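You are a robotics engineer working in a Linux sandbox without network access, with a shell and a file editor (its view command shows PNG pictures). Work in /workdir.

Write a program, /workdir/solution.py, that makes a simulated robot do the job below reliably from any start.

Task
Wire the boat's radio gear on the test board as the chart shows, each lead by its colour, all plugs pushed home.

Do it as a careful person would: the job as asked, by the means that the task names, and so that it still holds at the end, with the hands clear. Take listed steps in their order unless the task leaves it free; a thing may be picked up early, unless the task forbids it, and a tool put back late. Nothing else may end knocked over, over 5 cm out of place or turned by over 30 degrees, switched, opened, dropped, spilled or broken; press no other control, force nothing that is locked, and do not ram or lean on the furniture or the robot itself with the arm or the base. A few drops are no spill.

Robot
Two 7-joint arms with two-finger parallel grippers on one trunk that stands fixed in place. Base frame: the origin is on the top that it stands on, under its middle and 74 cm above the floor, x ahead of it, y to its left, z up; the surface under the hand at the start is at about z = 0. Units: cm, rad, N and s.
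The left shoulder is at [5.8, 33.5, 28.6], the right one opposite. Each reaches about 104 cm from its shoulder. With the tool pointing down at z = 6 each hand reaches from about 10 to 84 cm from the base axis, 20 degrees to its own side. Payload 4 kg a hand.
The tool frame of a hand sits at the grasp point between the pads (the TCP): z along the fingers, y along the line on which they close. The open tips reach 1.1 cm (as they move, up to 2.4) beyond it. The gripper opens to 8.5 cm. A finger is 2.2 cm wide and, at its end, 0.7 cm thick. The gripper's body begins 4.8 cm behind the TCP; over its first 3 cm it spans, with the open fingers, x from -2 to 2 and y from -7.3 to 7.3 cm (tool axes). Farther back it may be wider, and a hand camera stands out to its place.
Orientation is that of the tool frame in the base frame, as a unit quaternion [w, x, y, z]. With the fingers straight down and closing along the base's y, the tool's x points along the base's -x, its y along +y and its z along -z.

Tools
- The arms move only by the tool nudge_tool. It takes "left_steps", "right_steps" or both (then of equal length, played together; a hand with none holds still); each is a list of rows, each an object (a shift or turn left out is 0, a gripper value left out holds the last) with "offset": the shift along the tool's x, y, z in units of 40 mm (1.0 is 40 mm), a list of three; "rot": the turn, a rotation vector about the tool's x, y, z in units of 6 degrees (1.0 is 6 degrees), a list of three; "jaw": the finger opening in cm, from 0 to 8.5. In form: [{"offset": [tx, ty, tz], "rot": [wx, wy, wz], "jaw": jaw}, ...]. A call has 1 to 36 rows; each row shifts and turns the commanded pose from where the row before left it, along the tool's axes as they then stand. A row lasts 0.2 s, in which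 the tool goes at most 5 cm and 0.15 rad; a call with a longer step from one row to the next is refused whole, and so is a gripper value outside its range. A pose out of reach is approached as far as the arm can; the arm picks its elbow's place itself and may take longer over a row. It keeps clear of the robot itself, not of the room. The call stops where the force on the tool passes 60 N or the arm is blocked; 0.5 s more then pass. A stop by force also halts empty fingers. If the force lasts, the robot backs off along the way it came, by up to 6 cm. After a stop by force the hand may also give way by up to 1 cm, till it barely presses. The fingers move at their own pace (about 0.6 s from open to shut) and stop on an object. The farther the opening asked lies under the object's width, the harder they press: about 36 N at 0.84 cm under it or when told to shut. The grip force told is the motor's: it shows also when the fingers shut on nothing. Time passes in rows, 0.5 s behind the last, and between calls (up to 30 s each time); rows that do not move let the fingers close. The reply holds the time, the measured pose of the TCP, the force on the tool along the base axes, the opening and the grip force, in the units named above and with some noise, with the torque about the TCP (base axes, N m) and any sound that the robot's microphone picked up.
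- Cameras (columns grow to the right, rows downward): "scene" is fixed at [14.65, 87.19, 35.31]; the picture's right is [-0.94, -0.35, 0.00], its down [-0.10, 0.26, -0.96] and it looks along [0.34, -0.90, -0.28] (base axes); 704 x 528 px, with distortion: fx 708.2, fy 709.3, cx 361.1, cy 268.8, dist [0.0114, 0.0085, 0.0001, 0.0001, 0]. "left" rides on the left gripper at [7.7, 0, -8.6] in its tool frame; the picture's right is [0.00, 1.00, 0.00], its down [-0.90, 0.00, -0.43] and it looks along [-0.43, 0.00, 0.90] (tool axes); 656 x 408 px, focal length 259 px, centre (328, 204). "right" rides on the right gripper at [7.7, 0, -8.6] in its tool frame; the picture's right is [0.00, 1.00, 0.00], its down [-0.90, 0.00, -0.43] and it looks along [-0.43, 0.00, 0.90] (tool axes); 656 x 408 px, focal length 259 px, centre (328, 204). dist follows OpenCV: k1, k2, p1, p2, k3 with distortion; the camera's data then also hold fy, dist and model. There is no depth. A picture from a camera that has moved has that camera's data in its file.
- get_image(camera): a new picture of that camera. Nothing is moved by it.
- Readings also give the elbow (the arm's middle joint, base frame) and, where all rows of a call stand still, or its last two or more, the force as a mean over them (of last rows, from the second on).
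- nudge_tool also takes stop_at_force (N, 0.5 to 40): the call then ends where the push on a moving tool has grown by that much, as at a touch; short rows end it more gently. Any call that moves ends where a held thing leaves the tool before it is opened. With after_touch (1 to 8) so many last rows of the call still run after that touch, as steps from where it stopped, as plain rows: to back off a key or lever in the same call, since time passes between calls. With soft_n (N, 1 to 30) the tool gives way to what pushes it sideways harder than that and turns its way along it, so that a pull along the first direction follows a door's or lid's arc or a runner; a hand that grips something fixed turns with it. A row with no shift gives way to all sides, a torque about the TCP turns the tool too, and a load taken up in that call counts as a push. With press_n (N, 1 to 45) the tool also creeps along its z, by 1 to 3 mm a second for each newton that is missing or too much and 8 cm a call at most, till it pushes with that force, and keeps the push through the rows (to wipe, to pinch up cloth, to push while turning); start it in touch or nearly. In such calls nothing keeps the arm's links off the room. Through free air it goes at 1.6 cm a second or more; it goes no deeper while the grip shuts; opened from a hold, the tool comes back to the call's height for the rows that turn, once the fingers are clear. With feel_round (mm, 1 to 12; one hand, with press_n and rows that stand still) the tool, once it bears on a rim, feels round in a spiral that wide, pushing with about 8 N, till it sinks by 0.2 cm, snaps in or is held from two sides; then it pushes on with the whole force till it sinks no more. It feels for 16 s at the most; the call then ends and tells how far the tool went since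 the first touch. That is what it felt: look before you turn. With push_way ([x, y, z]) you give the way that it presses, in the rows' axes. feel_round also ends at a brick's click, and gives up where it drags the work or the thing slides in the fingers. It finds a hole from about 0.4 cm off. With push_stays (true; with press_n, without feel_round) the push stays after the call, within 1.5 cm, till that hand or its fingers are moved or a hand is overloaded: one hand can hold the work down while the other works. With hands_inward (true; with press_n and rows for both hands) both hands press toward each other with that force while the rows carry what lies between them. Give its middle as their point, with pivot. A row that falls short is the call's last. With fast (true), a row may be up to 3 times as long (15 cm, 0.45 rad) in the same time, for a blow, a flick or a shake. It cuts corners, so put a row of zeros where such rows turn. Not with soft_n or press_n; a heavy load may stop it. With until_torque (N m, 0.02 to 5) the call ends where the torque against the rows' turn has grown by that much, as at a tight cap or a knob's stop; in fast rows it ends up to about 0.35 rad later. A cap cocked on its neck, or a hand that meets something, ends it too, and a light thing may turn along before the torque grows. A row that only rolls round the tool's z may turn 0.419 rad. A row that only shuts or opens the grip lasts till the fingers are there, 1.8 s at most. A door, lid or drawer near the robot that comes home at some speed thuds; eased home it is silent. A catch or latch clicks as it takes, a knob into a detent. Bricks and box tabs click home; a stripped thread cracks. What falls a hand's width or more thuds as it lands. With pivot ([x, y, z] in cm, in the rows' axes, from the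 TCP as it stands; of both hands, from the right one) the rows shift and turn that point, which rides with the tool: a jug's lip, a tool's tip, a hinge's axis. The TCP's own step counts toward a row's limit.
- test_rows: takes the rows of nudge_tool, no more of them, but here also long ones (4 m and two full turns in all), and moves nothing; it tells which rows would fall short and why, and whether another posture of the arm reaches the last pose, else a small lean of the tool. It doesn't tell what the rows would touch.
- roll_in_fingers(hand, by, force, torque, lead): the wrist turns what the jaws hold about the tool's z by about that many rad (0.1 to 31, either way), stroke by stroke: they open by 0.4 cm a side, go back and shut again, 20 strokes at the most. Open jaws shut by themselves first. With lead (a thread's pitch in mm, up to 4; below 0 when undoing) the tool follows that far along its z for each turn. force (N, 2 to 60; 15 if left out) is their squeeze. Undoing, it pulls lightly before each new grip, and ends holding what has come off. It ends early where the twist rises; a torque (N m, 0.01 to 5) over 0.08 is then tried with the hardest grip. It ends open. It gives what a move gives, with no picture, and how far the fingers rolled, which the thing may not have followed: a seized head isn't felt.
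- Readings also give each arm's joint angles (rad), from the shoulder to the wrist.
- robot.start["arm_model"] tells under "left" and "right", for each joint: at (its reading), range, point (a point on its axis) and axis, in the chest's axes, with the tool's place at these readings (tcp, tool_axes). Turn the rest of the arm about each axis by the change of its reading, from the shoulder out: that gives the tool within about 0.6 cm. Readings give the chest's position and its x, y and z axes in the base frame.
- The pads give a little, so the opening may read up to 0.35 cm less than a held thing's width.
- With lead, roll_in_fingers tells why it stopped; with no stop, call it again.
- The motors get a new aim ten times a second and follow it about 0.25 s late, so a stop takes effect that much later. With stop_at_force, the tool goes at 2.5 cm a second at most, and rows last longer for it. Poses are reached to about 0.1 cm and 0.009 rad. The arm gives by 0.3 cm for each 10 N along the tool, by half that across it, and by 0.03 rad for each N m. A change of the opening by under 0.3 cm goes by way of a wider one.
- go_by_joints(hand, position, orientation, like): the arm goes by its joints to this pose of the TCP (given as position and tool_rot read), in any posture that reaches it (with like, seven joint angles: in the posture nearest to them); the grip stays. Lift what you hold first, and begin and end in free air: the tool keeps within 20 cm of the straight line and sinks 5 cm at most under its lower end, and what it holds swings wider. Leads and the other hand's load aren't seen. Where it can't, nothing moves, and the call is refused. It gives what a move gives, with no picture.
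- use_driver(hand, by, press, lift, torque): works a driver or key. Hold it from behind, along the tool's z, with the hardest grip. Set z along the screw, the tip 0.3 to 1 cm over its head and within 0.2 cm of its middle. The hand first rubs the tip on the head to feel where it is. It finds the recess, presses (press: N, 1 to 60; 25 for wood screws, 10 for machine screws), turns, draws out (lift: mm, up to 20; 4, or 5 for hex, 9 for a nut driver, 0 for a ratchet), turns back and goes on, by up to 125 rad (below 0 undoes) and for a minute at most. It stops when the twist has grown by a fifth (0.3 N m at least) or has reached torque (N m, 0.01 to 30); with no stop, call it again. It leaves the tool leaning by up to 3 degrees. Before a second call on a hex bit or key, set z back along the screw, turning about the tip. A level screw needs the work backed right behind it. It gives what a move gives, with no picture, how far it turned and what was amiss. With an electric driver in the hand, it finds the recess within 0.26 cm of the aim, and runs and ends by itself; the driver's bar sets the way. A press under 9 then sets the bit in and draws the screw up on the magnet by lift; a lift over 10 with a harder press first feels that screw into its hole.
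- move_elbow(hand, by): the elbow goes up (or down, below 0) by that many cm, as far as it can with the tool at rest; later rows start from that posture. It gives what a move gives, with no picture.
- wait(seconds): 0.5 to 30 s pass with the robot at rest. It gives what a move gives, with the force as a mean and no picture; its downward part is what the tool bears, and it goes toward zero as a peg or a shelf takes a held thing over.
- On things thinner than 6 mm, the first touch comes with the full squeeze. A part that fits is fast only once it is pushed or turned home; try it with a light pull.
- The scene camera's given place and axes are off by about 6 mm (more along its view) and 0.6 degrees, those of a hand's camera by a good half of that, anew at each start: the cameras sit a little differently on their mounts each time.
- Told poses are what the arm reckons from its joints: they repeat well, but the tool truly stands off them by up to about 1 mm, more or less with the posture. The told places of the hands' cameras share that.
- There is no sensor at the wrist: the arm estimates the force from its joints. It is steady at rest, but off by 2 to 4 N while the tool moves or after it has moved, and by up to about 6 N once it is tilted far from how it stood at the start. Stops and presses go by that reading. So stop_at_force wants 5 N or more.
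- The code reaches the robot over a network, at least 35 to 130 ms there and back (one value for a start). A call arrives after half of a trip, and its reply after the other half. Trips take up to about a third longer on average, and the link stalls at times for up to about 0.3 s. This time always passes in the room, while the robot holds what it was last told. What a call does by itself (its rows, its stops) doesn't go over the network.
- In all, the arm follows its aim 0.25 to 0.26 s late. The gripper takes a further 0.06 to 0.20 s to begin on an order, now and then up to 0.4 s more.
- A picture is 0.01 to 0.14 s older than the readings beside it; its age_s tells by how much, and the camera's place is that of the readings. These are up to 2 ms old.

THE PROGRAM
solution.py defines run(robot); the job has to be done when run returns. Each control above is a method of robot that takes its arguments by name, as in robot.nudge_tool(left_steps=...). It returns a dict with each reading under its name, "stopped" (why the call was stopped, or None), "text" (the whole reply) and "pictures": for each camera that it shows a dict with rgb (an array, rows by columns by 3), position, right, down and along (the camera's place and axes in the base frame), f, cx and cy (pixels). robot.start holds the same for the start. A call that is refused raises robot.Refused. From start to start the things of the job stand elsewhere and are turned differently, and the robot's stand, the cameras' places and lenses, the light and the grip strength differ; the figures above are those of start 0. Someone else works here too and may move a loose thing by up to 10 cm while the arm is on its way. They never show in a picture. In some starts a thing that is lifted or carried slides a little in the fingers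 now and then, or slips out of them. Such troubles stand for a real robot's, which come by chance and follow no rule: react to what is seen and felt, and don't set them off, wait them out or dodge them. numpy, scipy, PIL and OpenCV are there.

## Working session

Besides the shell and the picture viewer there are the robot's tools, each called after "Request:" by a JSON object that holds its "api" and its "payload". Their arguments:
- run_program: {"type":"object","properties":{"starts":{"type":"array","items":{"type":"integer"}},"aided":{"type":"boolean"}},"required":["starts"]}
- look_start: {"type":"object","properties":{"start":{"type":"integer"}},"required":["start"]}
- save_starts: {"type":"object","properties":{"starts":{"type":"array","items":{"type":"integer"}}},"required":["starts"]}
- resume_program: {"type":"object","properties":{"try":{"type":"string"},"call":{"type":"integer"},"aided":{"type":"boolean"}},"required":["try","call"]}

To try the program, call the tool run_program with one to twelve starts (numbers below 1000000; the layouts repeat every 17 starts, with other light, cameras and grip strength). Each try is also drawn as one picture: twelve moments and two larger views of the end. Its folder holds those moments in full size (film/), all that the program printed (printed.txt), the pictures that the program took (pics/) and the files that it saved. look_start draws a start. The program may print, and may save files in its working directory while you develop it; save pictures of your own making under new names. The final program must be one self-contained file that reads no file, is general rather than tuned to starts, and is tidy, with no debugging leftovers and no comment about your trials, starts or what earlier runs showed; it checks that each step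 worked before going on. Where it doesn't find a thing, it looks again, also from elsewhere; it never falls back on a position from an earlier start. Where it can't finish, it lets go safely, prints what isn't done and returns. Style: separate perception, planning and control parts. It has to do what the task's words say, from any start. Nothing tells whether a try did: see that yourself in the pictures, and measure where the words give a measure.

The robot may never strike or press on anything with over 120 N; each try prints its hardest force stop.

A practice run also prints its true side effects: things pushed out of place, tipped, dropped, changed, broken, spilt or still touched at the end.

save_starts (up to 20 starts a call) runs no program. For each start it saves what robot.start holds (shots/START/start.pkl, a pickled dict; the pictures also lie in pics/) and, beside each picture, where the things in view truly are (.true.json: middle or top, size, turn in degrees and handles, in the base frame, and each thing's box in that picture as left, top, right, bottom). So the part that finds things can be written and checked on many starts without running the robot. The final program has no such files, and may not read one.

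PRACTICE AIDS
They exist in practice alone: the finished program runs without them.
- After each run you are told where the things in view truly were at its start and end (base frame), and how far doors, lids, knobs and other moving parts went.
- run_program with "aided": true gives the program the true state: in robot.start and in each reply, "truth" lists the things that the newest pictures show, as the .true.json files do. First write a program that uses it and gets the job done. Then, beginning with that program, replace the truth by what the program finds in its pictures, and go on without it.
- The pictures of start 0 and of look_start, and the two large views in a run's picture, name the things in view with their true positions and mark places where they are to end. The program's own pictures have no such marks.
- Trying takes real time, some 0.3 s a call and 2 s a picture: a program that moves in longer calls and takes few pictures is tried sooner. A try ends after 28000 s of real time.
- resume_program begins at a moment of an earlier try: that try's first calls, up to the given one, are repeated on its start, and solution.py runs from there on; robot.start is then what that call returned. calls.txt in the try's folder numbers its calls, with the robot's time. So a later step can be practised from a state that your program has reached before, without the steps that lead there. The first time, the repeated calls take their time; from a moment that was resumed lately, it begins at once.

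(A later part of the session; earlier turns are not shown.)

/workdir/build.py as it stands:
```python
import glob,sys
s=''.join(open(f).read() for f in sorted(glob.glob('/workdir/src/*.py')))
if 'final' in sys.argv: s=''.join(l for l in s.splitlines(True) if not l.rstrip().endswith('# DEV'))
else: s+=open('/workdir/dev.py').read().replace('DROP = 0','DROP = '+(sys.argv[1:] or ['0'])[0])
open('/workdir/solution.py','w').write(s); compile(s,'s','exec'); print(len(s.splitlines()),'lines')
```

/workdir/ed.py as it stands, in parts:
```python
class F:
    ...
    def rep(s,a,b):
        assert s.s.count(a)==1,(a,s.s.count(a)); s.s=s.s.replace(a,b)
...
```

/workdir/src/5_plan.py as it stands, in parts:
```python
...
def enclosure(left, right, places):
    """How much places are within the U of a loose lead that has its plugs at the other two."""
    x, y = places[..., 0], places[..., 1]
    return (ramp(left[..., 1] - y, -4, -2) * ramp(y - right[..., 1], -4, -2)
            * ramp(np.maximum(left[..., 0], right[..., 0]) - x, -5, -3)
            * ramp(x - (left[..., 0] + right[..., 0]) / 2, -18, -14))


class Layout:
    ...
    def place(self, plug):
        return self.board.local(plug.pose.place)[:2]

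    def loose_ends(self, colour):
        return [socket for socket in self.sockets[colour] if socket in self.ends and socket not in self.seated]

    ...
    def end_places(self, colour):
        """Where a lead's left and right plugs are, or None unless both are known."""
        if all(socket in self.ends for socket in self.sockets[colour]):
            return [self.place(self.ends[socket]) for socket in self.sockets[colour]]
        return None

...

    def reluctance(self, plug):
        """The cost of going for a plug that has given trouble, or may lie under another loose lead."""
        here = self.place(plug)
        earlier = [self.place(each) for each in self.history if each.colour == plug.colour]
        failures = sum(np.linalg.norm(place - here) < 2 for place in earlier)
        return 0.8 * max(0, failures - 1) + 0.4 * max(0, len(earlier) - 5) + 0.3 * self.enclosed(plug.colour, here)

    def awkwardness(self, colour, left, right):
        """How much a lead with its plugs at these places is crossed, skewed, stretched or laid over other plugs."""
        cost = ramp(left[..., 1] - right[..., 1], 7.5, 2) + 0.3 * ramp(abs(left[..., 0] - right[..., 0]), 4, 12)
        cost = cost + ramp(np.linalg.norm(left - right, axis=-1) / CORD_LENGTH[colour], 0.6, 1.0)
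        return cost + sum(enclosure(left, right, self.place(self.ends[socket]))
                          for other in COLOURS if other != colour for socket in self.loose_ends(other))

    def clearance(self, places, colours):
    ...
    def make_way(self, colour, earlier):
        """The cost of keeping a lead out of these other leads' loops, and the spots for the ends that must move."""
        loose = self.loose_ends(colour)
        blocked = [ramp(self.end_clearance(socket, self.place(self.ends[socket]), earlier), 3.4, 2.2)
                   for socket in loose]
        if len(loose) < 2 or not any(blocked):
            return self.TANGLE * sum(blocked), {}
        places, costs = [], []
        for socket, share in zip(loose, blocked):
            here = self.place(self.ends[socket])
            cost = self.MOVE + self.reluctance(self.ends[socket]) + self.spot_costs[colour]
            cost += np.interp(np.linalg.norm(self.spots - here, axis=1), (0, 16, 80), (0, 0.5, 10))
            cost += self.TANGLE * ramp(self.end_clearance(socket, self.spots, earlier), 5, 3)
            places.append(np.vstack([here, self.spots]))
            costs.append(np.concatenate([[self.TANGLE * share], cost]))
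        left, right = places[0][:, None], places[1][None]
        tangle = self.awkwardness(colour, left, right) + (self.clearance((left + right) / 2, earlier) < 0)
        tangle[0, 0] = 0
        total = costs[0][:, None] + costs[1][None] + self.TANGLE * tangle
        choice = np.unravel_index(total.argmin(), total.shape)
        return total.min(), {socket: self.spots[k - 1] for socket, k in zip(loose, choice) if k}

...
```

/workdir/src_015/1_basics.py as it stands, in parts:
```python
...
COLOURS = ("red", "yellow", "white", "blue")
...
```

```bash
cd /workdir; python3 simplan.py; cat top.py; cat fin.py; ls runs | tail -40
```

```text
0 8 [r -6,17>-15,16 r0] [r -5,8>-19,8 r0] W8 W-11 Y0 Y11 R23 R15 B-7 B-21 2.5s
1 8 [r -5,14>-16,14 r0] [r -8,5>-21,5 r0] W8 W-11 Y0 Y11 R23 R15 B-7 B-21 2.2s
2 8 W-11 W8 B-7 B-21 Y0 Y11 R15 R23 0.8s
3 8 W8 W-11 B-7 B-21 Y0 Y11 R15 R23 0.8s
4 8 [r -6,15>-15,16 r0] [r -9,6>-20,9 r0] W8 W-11 Y0 Y11 R23 R15 B-7 B-21 2.0s
5 8 [r -7,8>-20,9 r0] W8 W-11 Y0 Y11 R23 R15 B-7 B-21 1.1s
6 8 [y -18,21>-22,22 r0] R23 R15 W8 W-11 Y0 Y11 B-7 B-21 1.5s
7 8 [y -14,22>-22,23 r0] [r -7,13>-5,25 l0] [r -7,4>-4,18 l0] W8 W-11 Y0 Y11 R15 R23 B-7 B-21 2.7s
8 8 [r -9,16>-15,16 r0] [r -8,7>-20,9 r0] W8 W-11 Y0 Y11 R23 R15 B-7 B-21 2.0s
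9 8 [r -11,16>-15,19 r0] [r -6,9>-18,12 r0] W8 W-11 Y0 Y11 R23 R15 B-7 B-21 1.9s
10 8 [r -7,18>-13,19 r0] [r -9,9>-18,11 r0] [w -9,3>-8,5 l0] [w -6,-8>-6,-1 l0] B-21 B-7 W-11 W8 Y0 Y11 R23 R15 4.2s
11 8 [r -9,9>-20,9 r0] W8 W-11 Y0 Y11 R23 R15 B-7 B-21 1.2s
12 8 [r -10,14>-15,16 r0] [r -10,5>-20,8 r0] W8 W-11 Y0 Y11 R23 R15 B-7 B-21 2.2s
13 8 B-21 B-7 [r -7,15>-23,20 r0] [r -6,6>-19,13 r0] W-11 W8 Y0 Y11 R23 R15 2.2s
14 8 [r -10,7>-21,6 r0] W8 W-11 Y0 Y11 R23 R15 B-7 B-21 1.2s
15 8 [y -6,21>-23,16 r0] [y -6,30>-23,24 l0] R23 R15 W-11 W8 Y0 Y11 B-7 B-21 1.7s
16 8 [y -15,21>-23,21 r0] R23 R15 W8 W-11 Y0 Y11 B-7 B-21 1.7s
"""top-down mosaics of each survey: python3 top.py run [run..]  (run:from:to)"""
from ev import *
ims=[]
for a in sys.argv[1:]:
    name,*rg=a.split(':'); r=Run(name); b=r.board(); S=[]
    for l in open(r.dir+'/log.txt'):
        m=re.match(r'c\d+ v(\d+) t\d+ (STEP|PARK|FINAL)',l)
        if m: S.append(int(m[1]))
    if rg: S=S[int(rg[0]):int(rg[1])]
    for iv in S:
        g=b(lattice(np.arange(3,-32,-.16),np.arange(44,-36,-.16),[.8]))[:,:,0]
        L,R=r.view(iv-1),r.view(iv)
        im=np.where((b.local(g)[...,1]>2)[...,None],L.sample(L.rgb,g),R.sample(R.rgb,g)).astype(np.uint8)
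        cv2.putText(im,'%s v%d'%(name[4:],iv),(3,212),0,.45,(255,255,255)); ims.append(im)
save('v/a.png',grid(ims,3))
"""for each run: the survey before the last yellow step(s) and the final state"""
from ev import *
def mosaic(r,i):
    b=r.board(i); b=pose(b.place*[1,1,0],b.angles[0])
    G=b(lattice(np.arange(2,-24,-.16),np.arange(32,-8,-.16),[1.2])[:,:,0])
    v=r.view(i-1)
    im=v.sample(v.rgb,G).astype(np.uint8).copy()
    cv2.putText(im,r.dir.split('start')[-1]+' v%d'%i,(2,im.shape[0]-4),0,.4,(255,255,255),1)
    return im
ims=[]
for pat in sys.argv[1:]:
  for r in runs(pat):
    L=open(r.dir+'/log.txt').read()
    m=re.findall(r"c\d+ v(\d+) t\d+ STEP yellow .*'CONTROLLER', 'MOTOR'",L)
    ims+=[mosaic(r,int(m[0])),mosaic(r,len(r.meta)-1)]
save('v/a.png',grid(ims,6))
013_start81
013_start83
013_start84
013_start88
014_start200
014_start201
014_start202
014_start203
014_start204
014_start205
014_start206
014_start207
014_start208
014_start209
014_start210
014_start211
015_start123422
015_start1237
015_start212
015_start213
015_start214
015_start215
015_start216
015_start40218
015_start5320
015_start654323
015_start777219
015_start90321
016_start301
016_start302
016_start303
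016_start304
016_start305
016_start306
016_start307
016_start310
016_start313
016_start314
016_start315
016_start316
```

```bash
cd /workdir && python3 top.py 016_start313:0:6 016_start305:0:6 && cp v/a.png v/b1.png && python3 top.py 016_start302:0:9 && cp v/a.png v/b2.png; grep -E "STEP|order" runs/016_start313/log.txt | cut -c1-220; grep -E "STEP|order" runs/016_start305/log.txt | cut -c1-220;  grep -E "STEP|order" runs/016_start302/log.txt | cut -c1-220
```

```text
c48 v19 t71 order ('white', 'yellow', 'red', 'blue') 3.64 {'red': [[-6.5, 34.5], [-6.5, 27.0]]}
c48 v19 t71 STEP red <36.77 15.83 0.83|4.1 -3.1 4.0> ('PARK', '37/36') left False 0
c67 v24 t111 order ('white', 'yellow', 'red', 'blue') 1.38 {'red': [[-9.5, 27.0]]}
c67 v24 t111 STEP white <35.65 1.89 0.79|-28.1 2.4 7.5> ('CONTROLLER', 'SIGNAL') right False 0
c90 v30 t152 order ('white', 'yellow', 'red', 'blue') 0.96 {'red': [[-9.5, 27.0]]}
c90 v30 t152 STEP white <30.34 -8.61 0.87|-48.0 0.3 -3.4> ('RECEIVER', 'CH2') left False 0
c113 v36 t196 order ('yellow', 'red', 'blue') 1.31 {'red': [[-9.5, 27.0]]}
c113 v36 t196 STEP red <31.39 11.68 0.89|-59.8 14.1 0.4> ('PARK', '34/29') right False 0
c132 v41 t235 order ('blue', 'yellow', 'red') 0.00 {}
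c132 v41 t235 STEP blue <37.25 -16.75 0.83|3.6 1.0 -7.4> ('RECEIVER', 'CH1') left False 0
c155 v47 t278 order ('blue', 'yellow', 'red') -0.40 {}
c155 v47 t278 STEP blue <38.26 -24.69 0.92|-42.4 -3.5 -0.9> ('SERVO', 'IN') right False 0
c178 v53 t316 order ('yellow', 'red') 0.30 {}
c178 v53 t316 STEP yellow <28.30 27.89 1.14|-54.0 1.1 -3.0> ('MOTOR', 'IN') right False 0
c197 v58 t352 order ('yellow', 'red') 0.00 {}
c197 v58 t352 STEP yellow <28.97 20.09 0.97|-7.5 1.9 0.5> ('MOTOR', 'IN') right False 0
c220 v64 t396 order ('yellow', 'red') -0.40 {}
c220 v64 t396 STEP yellow <31.55 13.81 1.09|87.8 -5.9 -3.4> ('CONTROLLER', 'MOTOR') left False 0
c243 v70 t437 order ('red',) 0.00 {}
c243 v70 t437 STEP red <35.36 20.57 1.06|115.5 -7.2 1.7> ('BATTERY', 'OUT') left False 0
c266 v76 t480 order ('red',) -0.40 {}
c266 v76 t480 STEP red <28.60 20.83 0.92|95.8 -1.7 -4.0> ('CONTROLLER', 'BATT') right False 0
c45 v18 t68 order ('white', 'yellow', 'red', 'blue') 2.39 {'red': [[-8.0, 33.0], [-8.0, 25.5]]}
c45 v18 t68 STEP red <34.27 18.95 0.57|8.1 -5.9 -3.5> ('PARK', '36/34') left False 0
c64 v23 t106 order ('white', 'yellow', 'red', 'blue') 1.04 {'red': [[-8.0, 25.5]]}
c64 v23 t106 STEP red <34.72 11.42 0.42|-55.0 4.5 1.7> ('PARK', '36/27') left False 0
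c91 v32 t154 order ('white', 'yellow', 'red', 'blue') 0.00 {}
c91 v32 t154 STEP white <30.49 4.80 0.52|-1.0 2.6 1.5> ('CONTROLLER', 'SIGNAL') right False 0
c122 v42 t204 order ('white', 'yellow', 'red', 'blue') -0.40 {}
c122 v42 t204 STEP white <31.12 -7.01 0.42|-44.4 4.1 -1.1> ('RECEIVER', 'CH2') right False 0
c153 v52 t253 order ('blue', 'yellow', 'red') 0.00 {}
c153 v52 t253 STEP blue <36.63 -17.51 0.49|-36.0 5.5 -1.0> ('RECEIVER', 'CH1') left False 0
c184 v62 t305 order ('blue', 'yellow', 'red') -0.40 {}
c184 v62 t305 STEP blue <31.60 -24.56 0.56|-58.6 -2.3 -0.3> ('SERVO', 'IN') left False 0
c215 v72 t357 order ('yellow', 'red') 1.30 {}
c215 v72 t357 STEP yellow <29.65 26.27 0.62|49.0 -1.3 -0.5> ('CONTROLLER', 'MOTOR') right False 0
c231 v77 t384 order ('yellow', 'red') 0.30 {}
c231 v77 t384 STEP yellow <29.22 25.80 0.77|54.3 -1.0 -3.9> ('MOTOR', 'IN') right False 0
c250 v82 t421 order ('yellow', 'red') 0.00 {}
c250 v82 t421 STEP yellow <28.95 12.54 0.67|-1.3 2.5 -0.8> ('MOTOR', 'IN') right False 0
c273 v88 t463 order ('yellow', 'red') -0.10 {}
c273 v88 t463 STEP yellow <27.01 26.00 0.63|86.9 1.8 -2.8> ('CONTROLLER', 'MOTOR') right False 0
c296 v94 t510 order ('red',) 0.00 {}
c296 v94 t510 STEP red <38.79 25.30 0.69|76.2 -1.1 -2.1> ('CONTROLLER', 'BATT') left False 0
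c319 v100 t552 order ('red',) -0.40 {}
c319 v100 t552 STEP red <33.34 27.37 0.64|44.5 -1.3 1.1> ('BATTERY', 'OUT') left False 0
c42 v17 t60 order ('blue', 'white', 'yellow', 'red') 3.75 {'red': [[-23.0, 21.0], [-20.0, 13.5]]}
c42 v17 t60 STEP blue <33.23 -23.78 0.72|21.0 7.2 -8.7> ('SERVO', 'IN') right False -6
c65 v23 t100 order ('blue', 'white', 'yellow', 'red') 3.37 {'red': [[-23.0, 22.5], [-18.5, 15.0]]}
c65 v23 t100 STEP blue <30.55 -15.57 0.31|48.3 -9.2 -0.1> ('RECEIVER', 'CH1') left False 0
c88 v29 t142 order ('white', 'yellow', 'red') 3.76 {'red': [[-23.0, 21.0], [-20.0, 13.5]]}
c88 v29 t142 STEP red <37.13 7.55 0.58|8.8 -2.0 -5.5> ('PARK', '21/12') right False 0
c107 v34 t182 order ('white', 'yellow', 'red') 1.22 {'red': [[-17.0, 15.0]]}
c107 v34 t182 STEP red <38.47 -1.14 0.79|-5.0 -3.0 2.1> ('PARK', '27/6') right False 0
c126 v39 t221 order ('white', 'yellow', 'red') 0.00 {}
c126 v39 t221 STEP white <27.12 -10.92 0.73|0.4 1.8 2.3> ('RECEIVER', 'CH2') right False 0
c149 v45 t264 order ('white', 'yellow', 'red') -0.38 {}
c149 v45 t264 STEP white <27.79 2.44 0.60|55.0 6.8 10.7> ('CONTROLLER', 'SIGNAL') left False 0
c172 v51 t305 order ('yellow', 'red') 0.03 {}
c172 v51 t305 STEP yellow <35.95 14.32 0.86|-21.6 5.5 -0.1> ('MOTOR', 'IN') right False 0
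c195 v57 t351 order ('yellow', 'red') -0.40 {}
c195 v57 t351 STEP yellow <36.32 15.70 0.69|58.6 -3.4 -13.9> ('CONTROLLER', 'MOTOR') left False 0
c218 v63 t393 order ('red',) 0.00 {}
c218 v63 t393 STEP red <34.95 10.57 0.75|86.6 -7.8 -10.7> ('BATTERY', 'OUT') left False 0
c241 v69 t434 order ('red',) -0.40 {}
c241 v69 t434 STEP red <23.97 10.00 0.68|88.3 -1.6 -8.3> ('CONTROLLER', 'BATT') left False 0
```

View /workdir/v/b1.png

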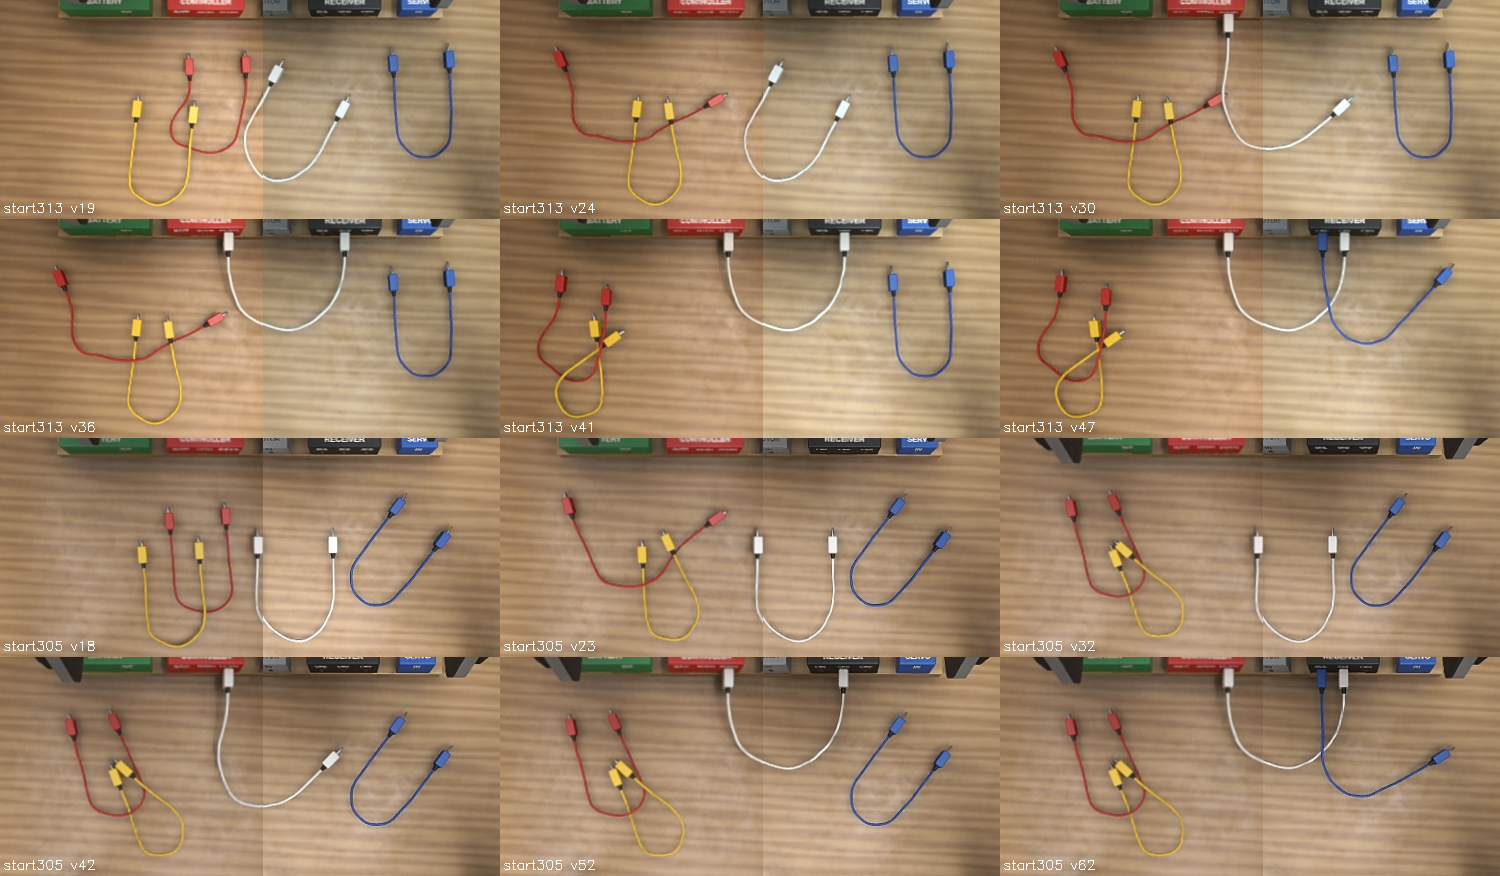

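View /workdir/v/b2.png

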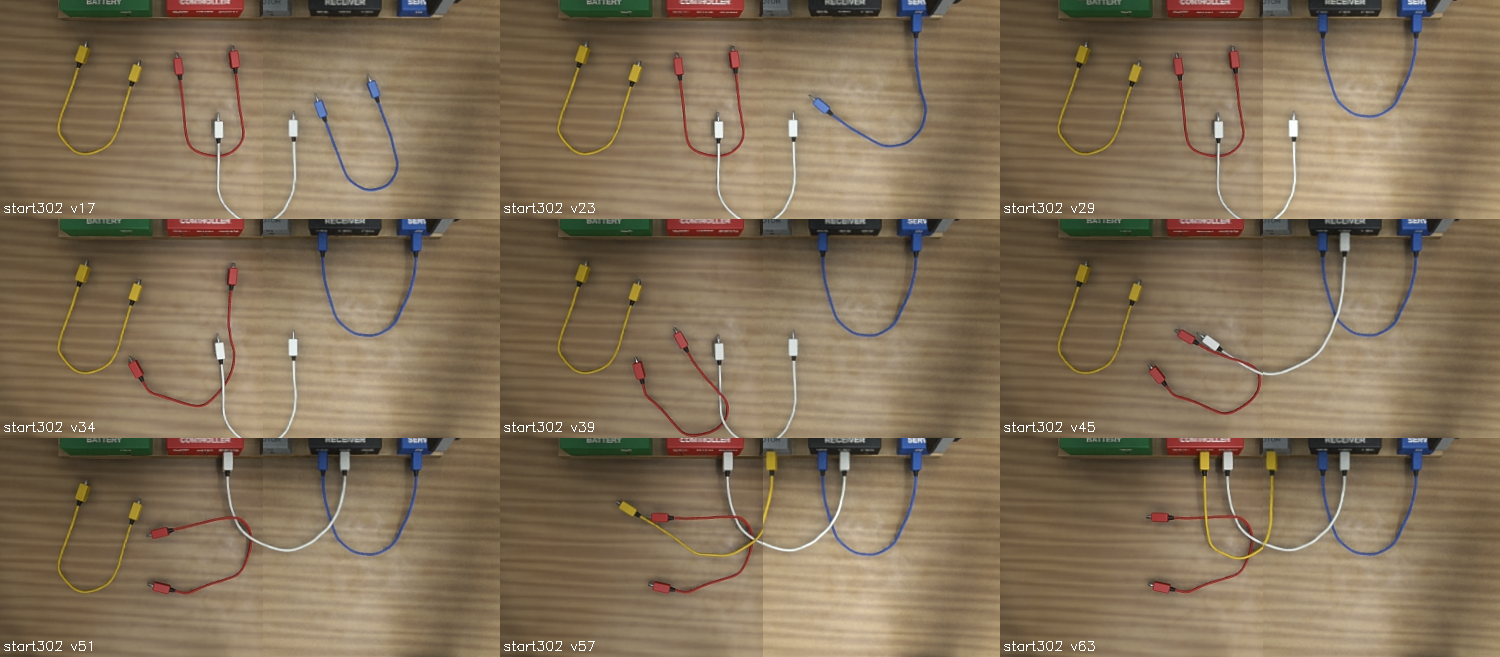

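```bash
cd /workdir && cp -r src src_016 && cat > /tmp/e.py <<'EOF'
import sys; sys.path.insert(0,'/workdir')
from ed import F
with F('src/5_plan.py') as f:
    f.rep('''        return cost + sum(enclosure(left, right, self.place(self.ends[socket]))
                          for other in COLOURS if other != colour for socket in self.loose_ends(other))
''','''        return cost + self.strangers(colour, left, right)
''')
    f.rep('''    def reluctance(self, plug):
''','''    def strangers(self, colour, left, right):
        """How many loose plugs of other colours are within a lead that has its plugs at these places."""
        return sum(enclosure(left, right, self.place(self.ends[socket]))
                   for other in COLOURS if other != colour for socket in self.loose_ends(other))

    def reluctance(self, plug):
''')
    f.rep('''        tangle[0, 0] = 0
''','''        tangle += self.strangers(colour, *self.end_places(colour))
        tangle[0, 0] = 0
''')
EOF
python3 /tmp/e.py && python3 build.py && python3 simplan.py; cat ev.py | head -60; grep -E "STEP|order" runs/014_start200/log.txt | cut -c1-200; python3 top.py 014_start200:0:12
```

```text
1505 lines
0 8 [r -6,17>-15,16 r0] [r -5,8>-19,8 r0] W8 W-11 Y0 Y11 R23 R15 B-7 B-21 2.2s
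1 8 [r -5,14>-16,14 r0] [r -8,5>-21,5 r0] W8 W-11 Y0 Y11 R23 R15 B-7 B-21 2.1s
2 8 W-11 W8 B-7 B-21 Y0 Y11 R15 R23 0.9s
3 8 W8 W-11 B-7 B-21 Y0 Y11 R15 R23 0.8s
4 8 [r -6,15>-15,16 r0] [r -9,6>-20,9 r0] W8 W-11 Y0 Y11 R23 R15 B-7 B-21 2.0s
5 8 [r -7,8>-20,9 r0] W8 W-11 Y0 Y11 R23 R15 B-7 B-21 1.1s
6 8 [y -18,21>-22,22 r0] R23 R15 W8 W-11 Y0 Y11 B-7 B-21 1.5s
7 8 [y -14,22>-22,23 r0] [y -15,13>-23,16 r0] R23 R15 W8 W-11 Y0 Y11 B-7 B-21 2.2s
8 8 [r -9,16>-15,16 r0] [r -8,7>-20,9 r0] W8 W-11 Y0 Y11 R23 R15 B-7 B-21 2.0s
9 8 [r -11,16>-15,19 r0] [r -6,9>-18,12 r0] W8 W-11 Y0 Y11 R23 R15 B-7 B-21 1.9s
10 8 [r -7,18>-13,19 r0] [r -9,9>-18,11 r0] [b -14,-14>-8,-22 l0] W8 W-11 Y0 Y11 R23 R15 B-21 B-7 3.6s
11 8 [r -9,9>-20,9 r0] W8 W-11 Y0 Y11 R23 R15 B-7 B-21 1.2s
12 8 [r -10,14>-15,16 r0] [r -10,5>-20,8 r0] W8 W-11 Y0 Y11 R23 R15 B-7 B-21 2.2s
13 8 B-21 B-7 W-11 W8 [r -7,15>-15,16 r0] [r -6,6>-19,8 r0] Y0 Y11 R23 R15 2.1s
14 8 [r -10,7>-21,6 r0] W8 W-11 Y0 Y11 R23 R15 B-7 B-21 1.4s
15 8 [y -6,21>-23,16 r0] W-11 W8 [r -4,6>-20,3 r0] B-7 B-21 Y0 Y11 R23 R15 1.9s
16 8 [y -15,21>-23,21 r0] R23 R15 W8 W-11 Y0 Y11 B-7 B-21 1.8s
"""close-up fit errors on recorded runs"""
from off import *
import off,re,sys,os
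def runs(pat):
    for d in sorted(glob.glob('/workdir/runs/'+pat)):
        if os.path.exists(d+'/dev.pkl'): yield Run(d.split('/')[-1])
def cases(pat):
    for r in runs(pat):
        seen=[]
        for l in open(r.dir+'/log.txt'):
            m=re.match(r'c\d+ v(\d+) t\d+ +fine (\w+) <(.*?)\|(.*?)>',l)
            if m and r.meta[int(m[1])]['truth']:
                i=int(m[1]); p=Plug(m[2],pose([float(x) for x in m[3].split()],*[float(x) for x in m[4].split()]))
                if any(np.linalg.norm(p.pose.place-q)<.4 for q in seen): continue
                seen.append(p.pose.place)
                yield r,i,p,[r.view(k) for k in (i-2,i-1,i)]
def held(pat,tag='front'):
    for r in runs(pat):
        for i,m in enumerate(r.meta):
            if m.get('tag')==tag and m['truth']: yield r,i,Plug(m['colour'],Pose(*m['hand'])@Pose(*m['held'])),[r.view(i)]
def score(C,gripped=False,verbose=False):
    E={c:[] for c in COLOURS}
    for r,i,p,views in C:
        q,fit=fit_plug(p,views,gripped)
        off._STATE['truth']=r.meta[i]['truth']; t=off._true(p.colour,q.pose)
        if t is None: continue
        e=[*t[0],q.pose.angles[1]+t[2],q.pose.angles[2],fit,*off.SCORES['swelling']]
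        if abs(t[0]).max()<.8: E[p.colour].append(e)
        if verbose and (abs(e[3])>verbose or abs(e[2])>0.05*verbose): print(r.dir[-12:],i,p.colour,np.array(e),-t[2])
    for c in COLOURS: print(c[:3],len(E[c]),np.mean(E[c],0),np.std(E[c],0)[[0,2,3,4,5]])
c42 v17 t66 order ('red', 'blue', 'white', 'yellow') 1.37 {'yellow': [[-6.5, 36.0], [-8.0, 28.5]]}
c42 v17 t66 STEP yellow <39.02 22.75 0.55|-23.6 6.8 3.7> ('PARK', '38/27') left False 0
c61 v22 t101 order ('red', 'blue', 'white', 'yellow') 0.71 {'yellow': [[-8.0, 28.5]]}
c61 v22 t101 STEP yellow <35.97 14.16 0.68|-21.4 4.3 1.9> ('PARK', '36/20') left False 0
c80 v27 t136 order ('red', 'blue', 'white', 'yellow') 0.00 {}
c80 v27 t136 STEP red <37.11 7.36 0.52|8.6 -2.8 -4.1> ('BATTERY', 'OUT') left False 0
c103 v33 t176 order ('red', 'yellow', 'blue', 'white') -0.40 {}
c103 v33 t176 STEP red <38.21 -1.41 0.75|-15.5 -5.4 2.3> ('CONTROLLER', 'BATT') right False 0
c126 v39 t219 order ('yellow', 'blue', 'white') 0.00 {}
c126 v39 t219 STEP yellow <36.66 20.35 0.53|3.8 -2.5 -0.6> ('MOTOR', 'IN') left False 0
c149 v45 t269 order ('blue', 'white', 'yellow') 0.00 {}
c149 v45 t269 STEP blue <33.14 -23.93 0.82|20.9 4.6 -7.4> ('SERVO', 'IN') right False 0
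c172 v51 t314 order ('blue', 'white', 'yellow') -0.40 {}
c172 v51 t314 STEP blue <30.68 -15.73 0.37|52.5 -9.6 0.5> ('RECEIVER', 'CH1') left False 0
c195 v57 t358 order ('white', 'yellow') 0.00 {}
c195 v57 t358 STEP white <27.23 -10.99 0.72|-13.6 3.6 2.5> ('RECEIVER', 'CH2') left False 0
c218 v63 t402 order ('white', 'yellow') -0.40 {}
c218 v63 t402 STEP white <31.74 5.95 0.29|58.6 10.4 -3.3> ('CONTROLLER', 'SIGNAL') left False 0
c241 v69 t445 order ('yellow',) -0.40 {}
c241 v69 t445 STEP yellow <34.80 13.59 0.44|63.9 -4.0 -7.2> ('CONTROLLER', 'MOTOR') left False 0
```

View /workdir/v/a.png

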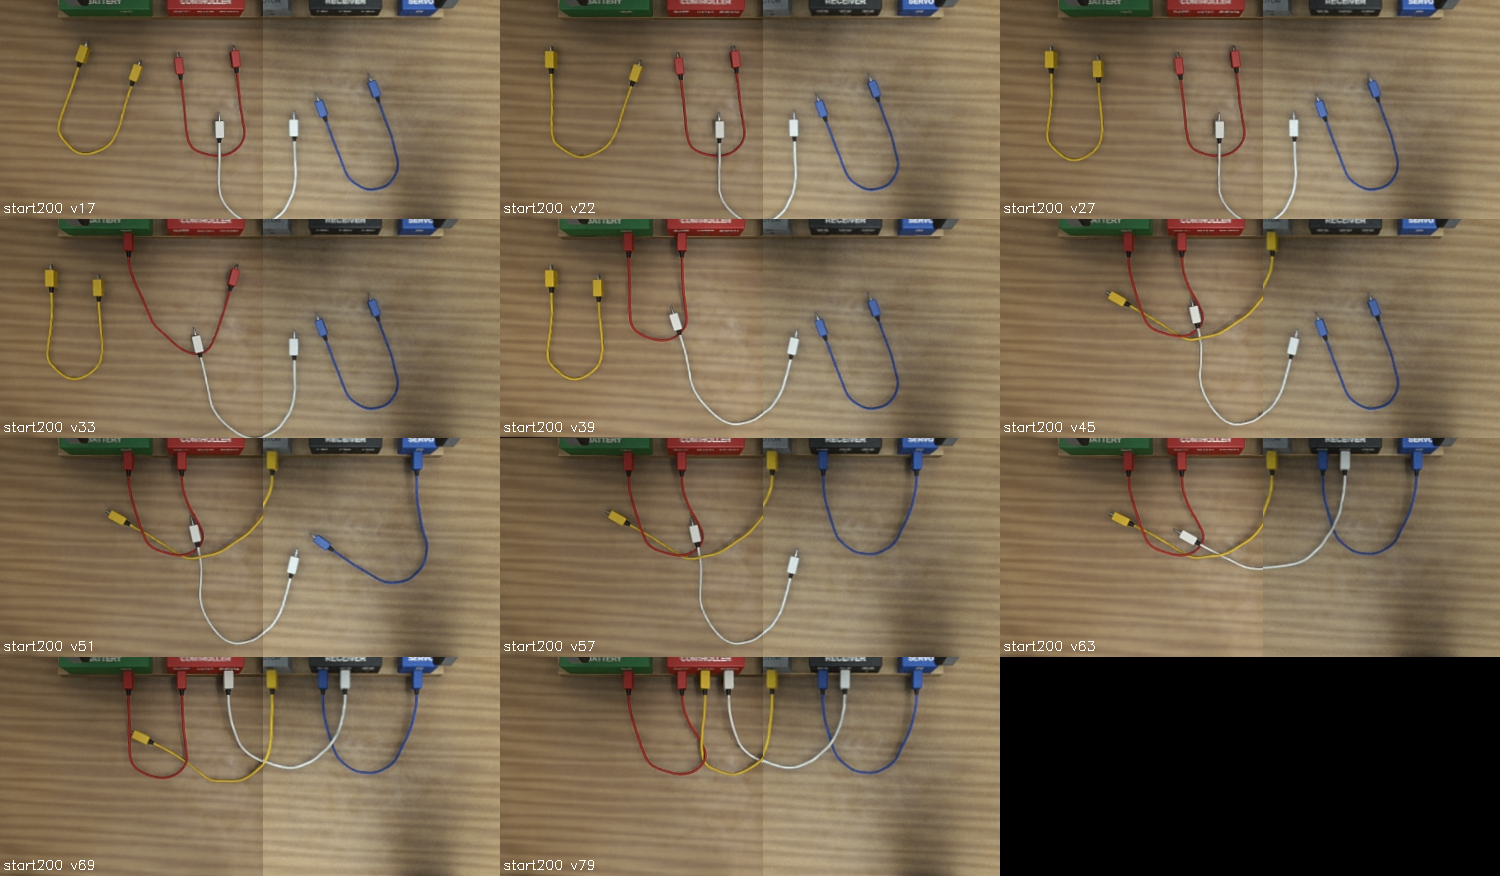

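```bash
cd /workdir && sed -n 1,140p src/1_basics.py; cat ed.py; python3 top.py 016_start304:0:6 016_start316:0:6
```

```text
"""Wire the boat's radio gear on the test board as the chart shows.

The hand cameras find the sockets, read the chart and measure each plug.  One hand at a time takes
a plug from above and pushes it into its socket until it snaps, in an order that keeps the cords
from tangling.  Every step begins with a fresh look, and at the end each plug is seen to be home.

Lengths are in cm, angles in degrees and forces in N.
"""
import functools
import itertools
from dataclasses import dataclass

import cv2
import numpy as np
from scipy import ndimage
from scipy.optimize import least_squares
from scipy.spatial import KDTree
from scipy.spatial.transform import Rotation

# ======================================================================================
# Sizes of the gear and of the robot
# ======================================================================================

COLOURS = ("red", "yellow", "white", "blue")
BLACK, SHADE, GREEN, VISIBLE = 4, 5, 6, 7       # further layers of a picture's colour map

# A plug's frame is in the middle of its body, with x along the pin.
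BODY = np.array([1.3, 0.7, 0.7])                # half sizes
BODY_ROUNDING = 0.17
BOOT_END = -2.3
PIN_LENGTH = {"red": 0.95, "yellow": 0.95, "white": 1.4, "blue": 1.4}
CORD_LENGTH = {"red": 28.0, "yellow": 28.0, "white": 30.0, "blue": 28.0}

# The board's frame is on the table under the motor's socket, with x into the sockets.
SOCKET_HEIGHT = 3.0
BOARD_TOP = 1.5
BOARD_ENDS = (-29.0, 34.5)
UNIT_TOP = 4.85
BATTERY_MIDDLE = 26.0
SOCKETS = {                                     # place along the board, radius of the hole
    ("BATTERY", "OUT"): (23.0, 0.3),
    ("CONTROLLER", "BATT"): (15.0, 0.3),
    ("CONTROLLER", "MOTOR"): (11.5, 0.3),
    ("CONTROLLER", "SIGNAL"): (8.0, 0.2),
    ("MOTOR", "IN"): (0.0, 0.3),
    ("RECEIVER", "CH1"): (-7.7, 0.2),
    ("RECEIVER", "CH2"): (-11.0, 0.2),
    ("RECEIVER", "CH3"): (-14.3, 0.2),
    ("SERVO", "IN"): (-21.8, 0.2),
}

# A hand's frame is at the TCP, with x ahead and z up when the fingers point down.
HAND_TO_TOOL = np.diag([-1.0, 1.0, -1.0])
CAMERA_ON_HAND = np.array([-7.7, 0.0, 8.6])
CAMERA_AXIS = np.array([0.43, 0.0, -0.903])
WRIST_ON_HAND = np.array([0.0, 0.0, 31.0])
FINGER_REACH = 2.35                             # beyond the TCP, when nearly shut
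FINGER_HALF_WIDTH = 1.1
JAW_WIDE, JAW_AJAR, JAW_SHUT = 8.5, 2.2, 0.0


# ======================================================================================
# Geometry
# ======================================================================================

@dataclass(frozen=True, eq=False)
class Pose:
    """A frame: its origin and its axes (as columns) in the parent frame."""
    place: np.ndarray
    axes: np.ndarray

    def __call__(self, points):
        return self.place + np.asarray(points, float) @ self.axes.T

    def __matmul__(self, other):
        return Pose(self(other.place), self.axes @ other.axes)

    def local(self, points):
        return (np.asarray(points, float) - self.place) @ self.axes

    def inverse(self):
        return Pose(-self.place @ self.axes, self.axes.T)

    def shifted(self, by):
        return Pose(self.place + by, self.axes)

    def at_height(self, z):
        return self.shifted([0, 0, z - self.place[2]])

    @property
    def angles(self):
        """Yaw, pitch (nose up) and roll."""
        return Rotation.from_matrix(self.axes).as_euler("ZYX", degrees=True) * [1, -1, 1]


def pose(place=(0, 0, 0), yaw=0.0, pitch=0.0, roll=0.0):
    turn = Rotation.from_euler("ZYX", [yaw, -pitch, roll], degrees=True)
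    return Pose(np.array(place, float), turn.as_matrix())


def small_move(values):
    """The pose made of a shift and a rotation vector (rad)."""
    return Pose(np.array(values[:3], float), Rotation.from_rotvec(values[3:6]).as_matrix())


def unit(vectors):
    return vectors / (np.linalg.norm(vectors, axis=-1, keepdims=True) + 1e-9)


def ramp(values, low, high):
    return np.clip((values - low) / (high - low), 0, 1)


def lattice(xs, ys, zs):
    return np.stack(np.meshgrid(xs, ys, zs, indexing="ij"), axis=-1).astype(float)


def nearest(places, points):
    """For each place, the distance as seen from above to the nearest of some points."""
    if not len(points):
        return np.full(len(places), np.inf)
    return KDTree(np.asarray(points)[:, :2]).query(places)[0]


def wrapped(angle, middle=0.0):
    return (angle - middle + 180) % 360 - 180 + middle


@dataclass(frozen=True, eq=False)
class Plug:
    colour: str
    pose: Pose

    @property
    def tip(self):
        return self.pose([BODY[0] + PIN_LENGTH[self.colour], 0, 0])

    def distance(self, frame):
        return np.linalg.norm(self.pose.place - frame.place)

class F:
    def __init__(s,f): s.f=f; s.s=open(f).read()
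    def __enter__(s): return s
    def __exit__(s,t,*a):
        if t is None: open(s.f,'w').write(s.s)
    def rep(s,a,b):
        assert s.s.count(a)==1,(a,s.s.count(a)); s.s=s.s.replace(a,b)
    def between(s,a,b,new):
        i=s.s.index(a); j=s.s.index(b,i); s.s=s.s[:i]+new+s.s[j:]
```

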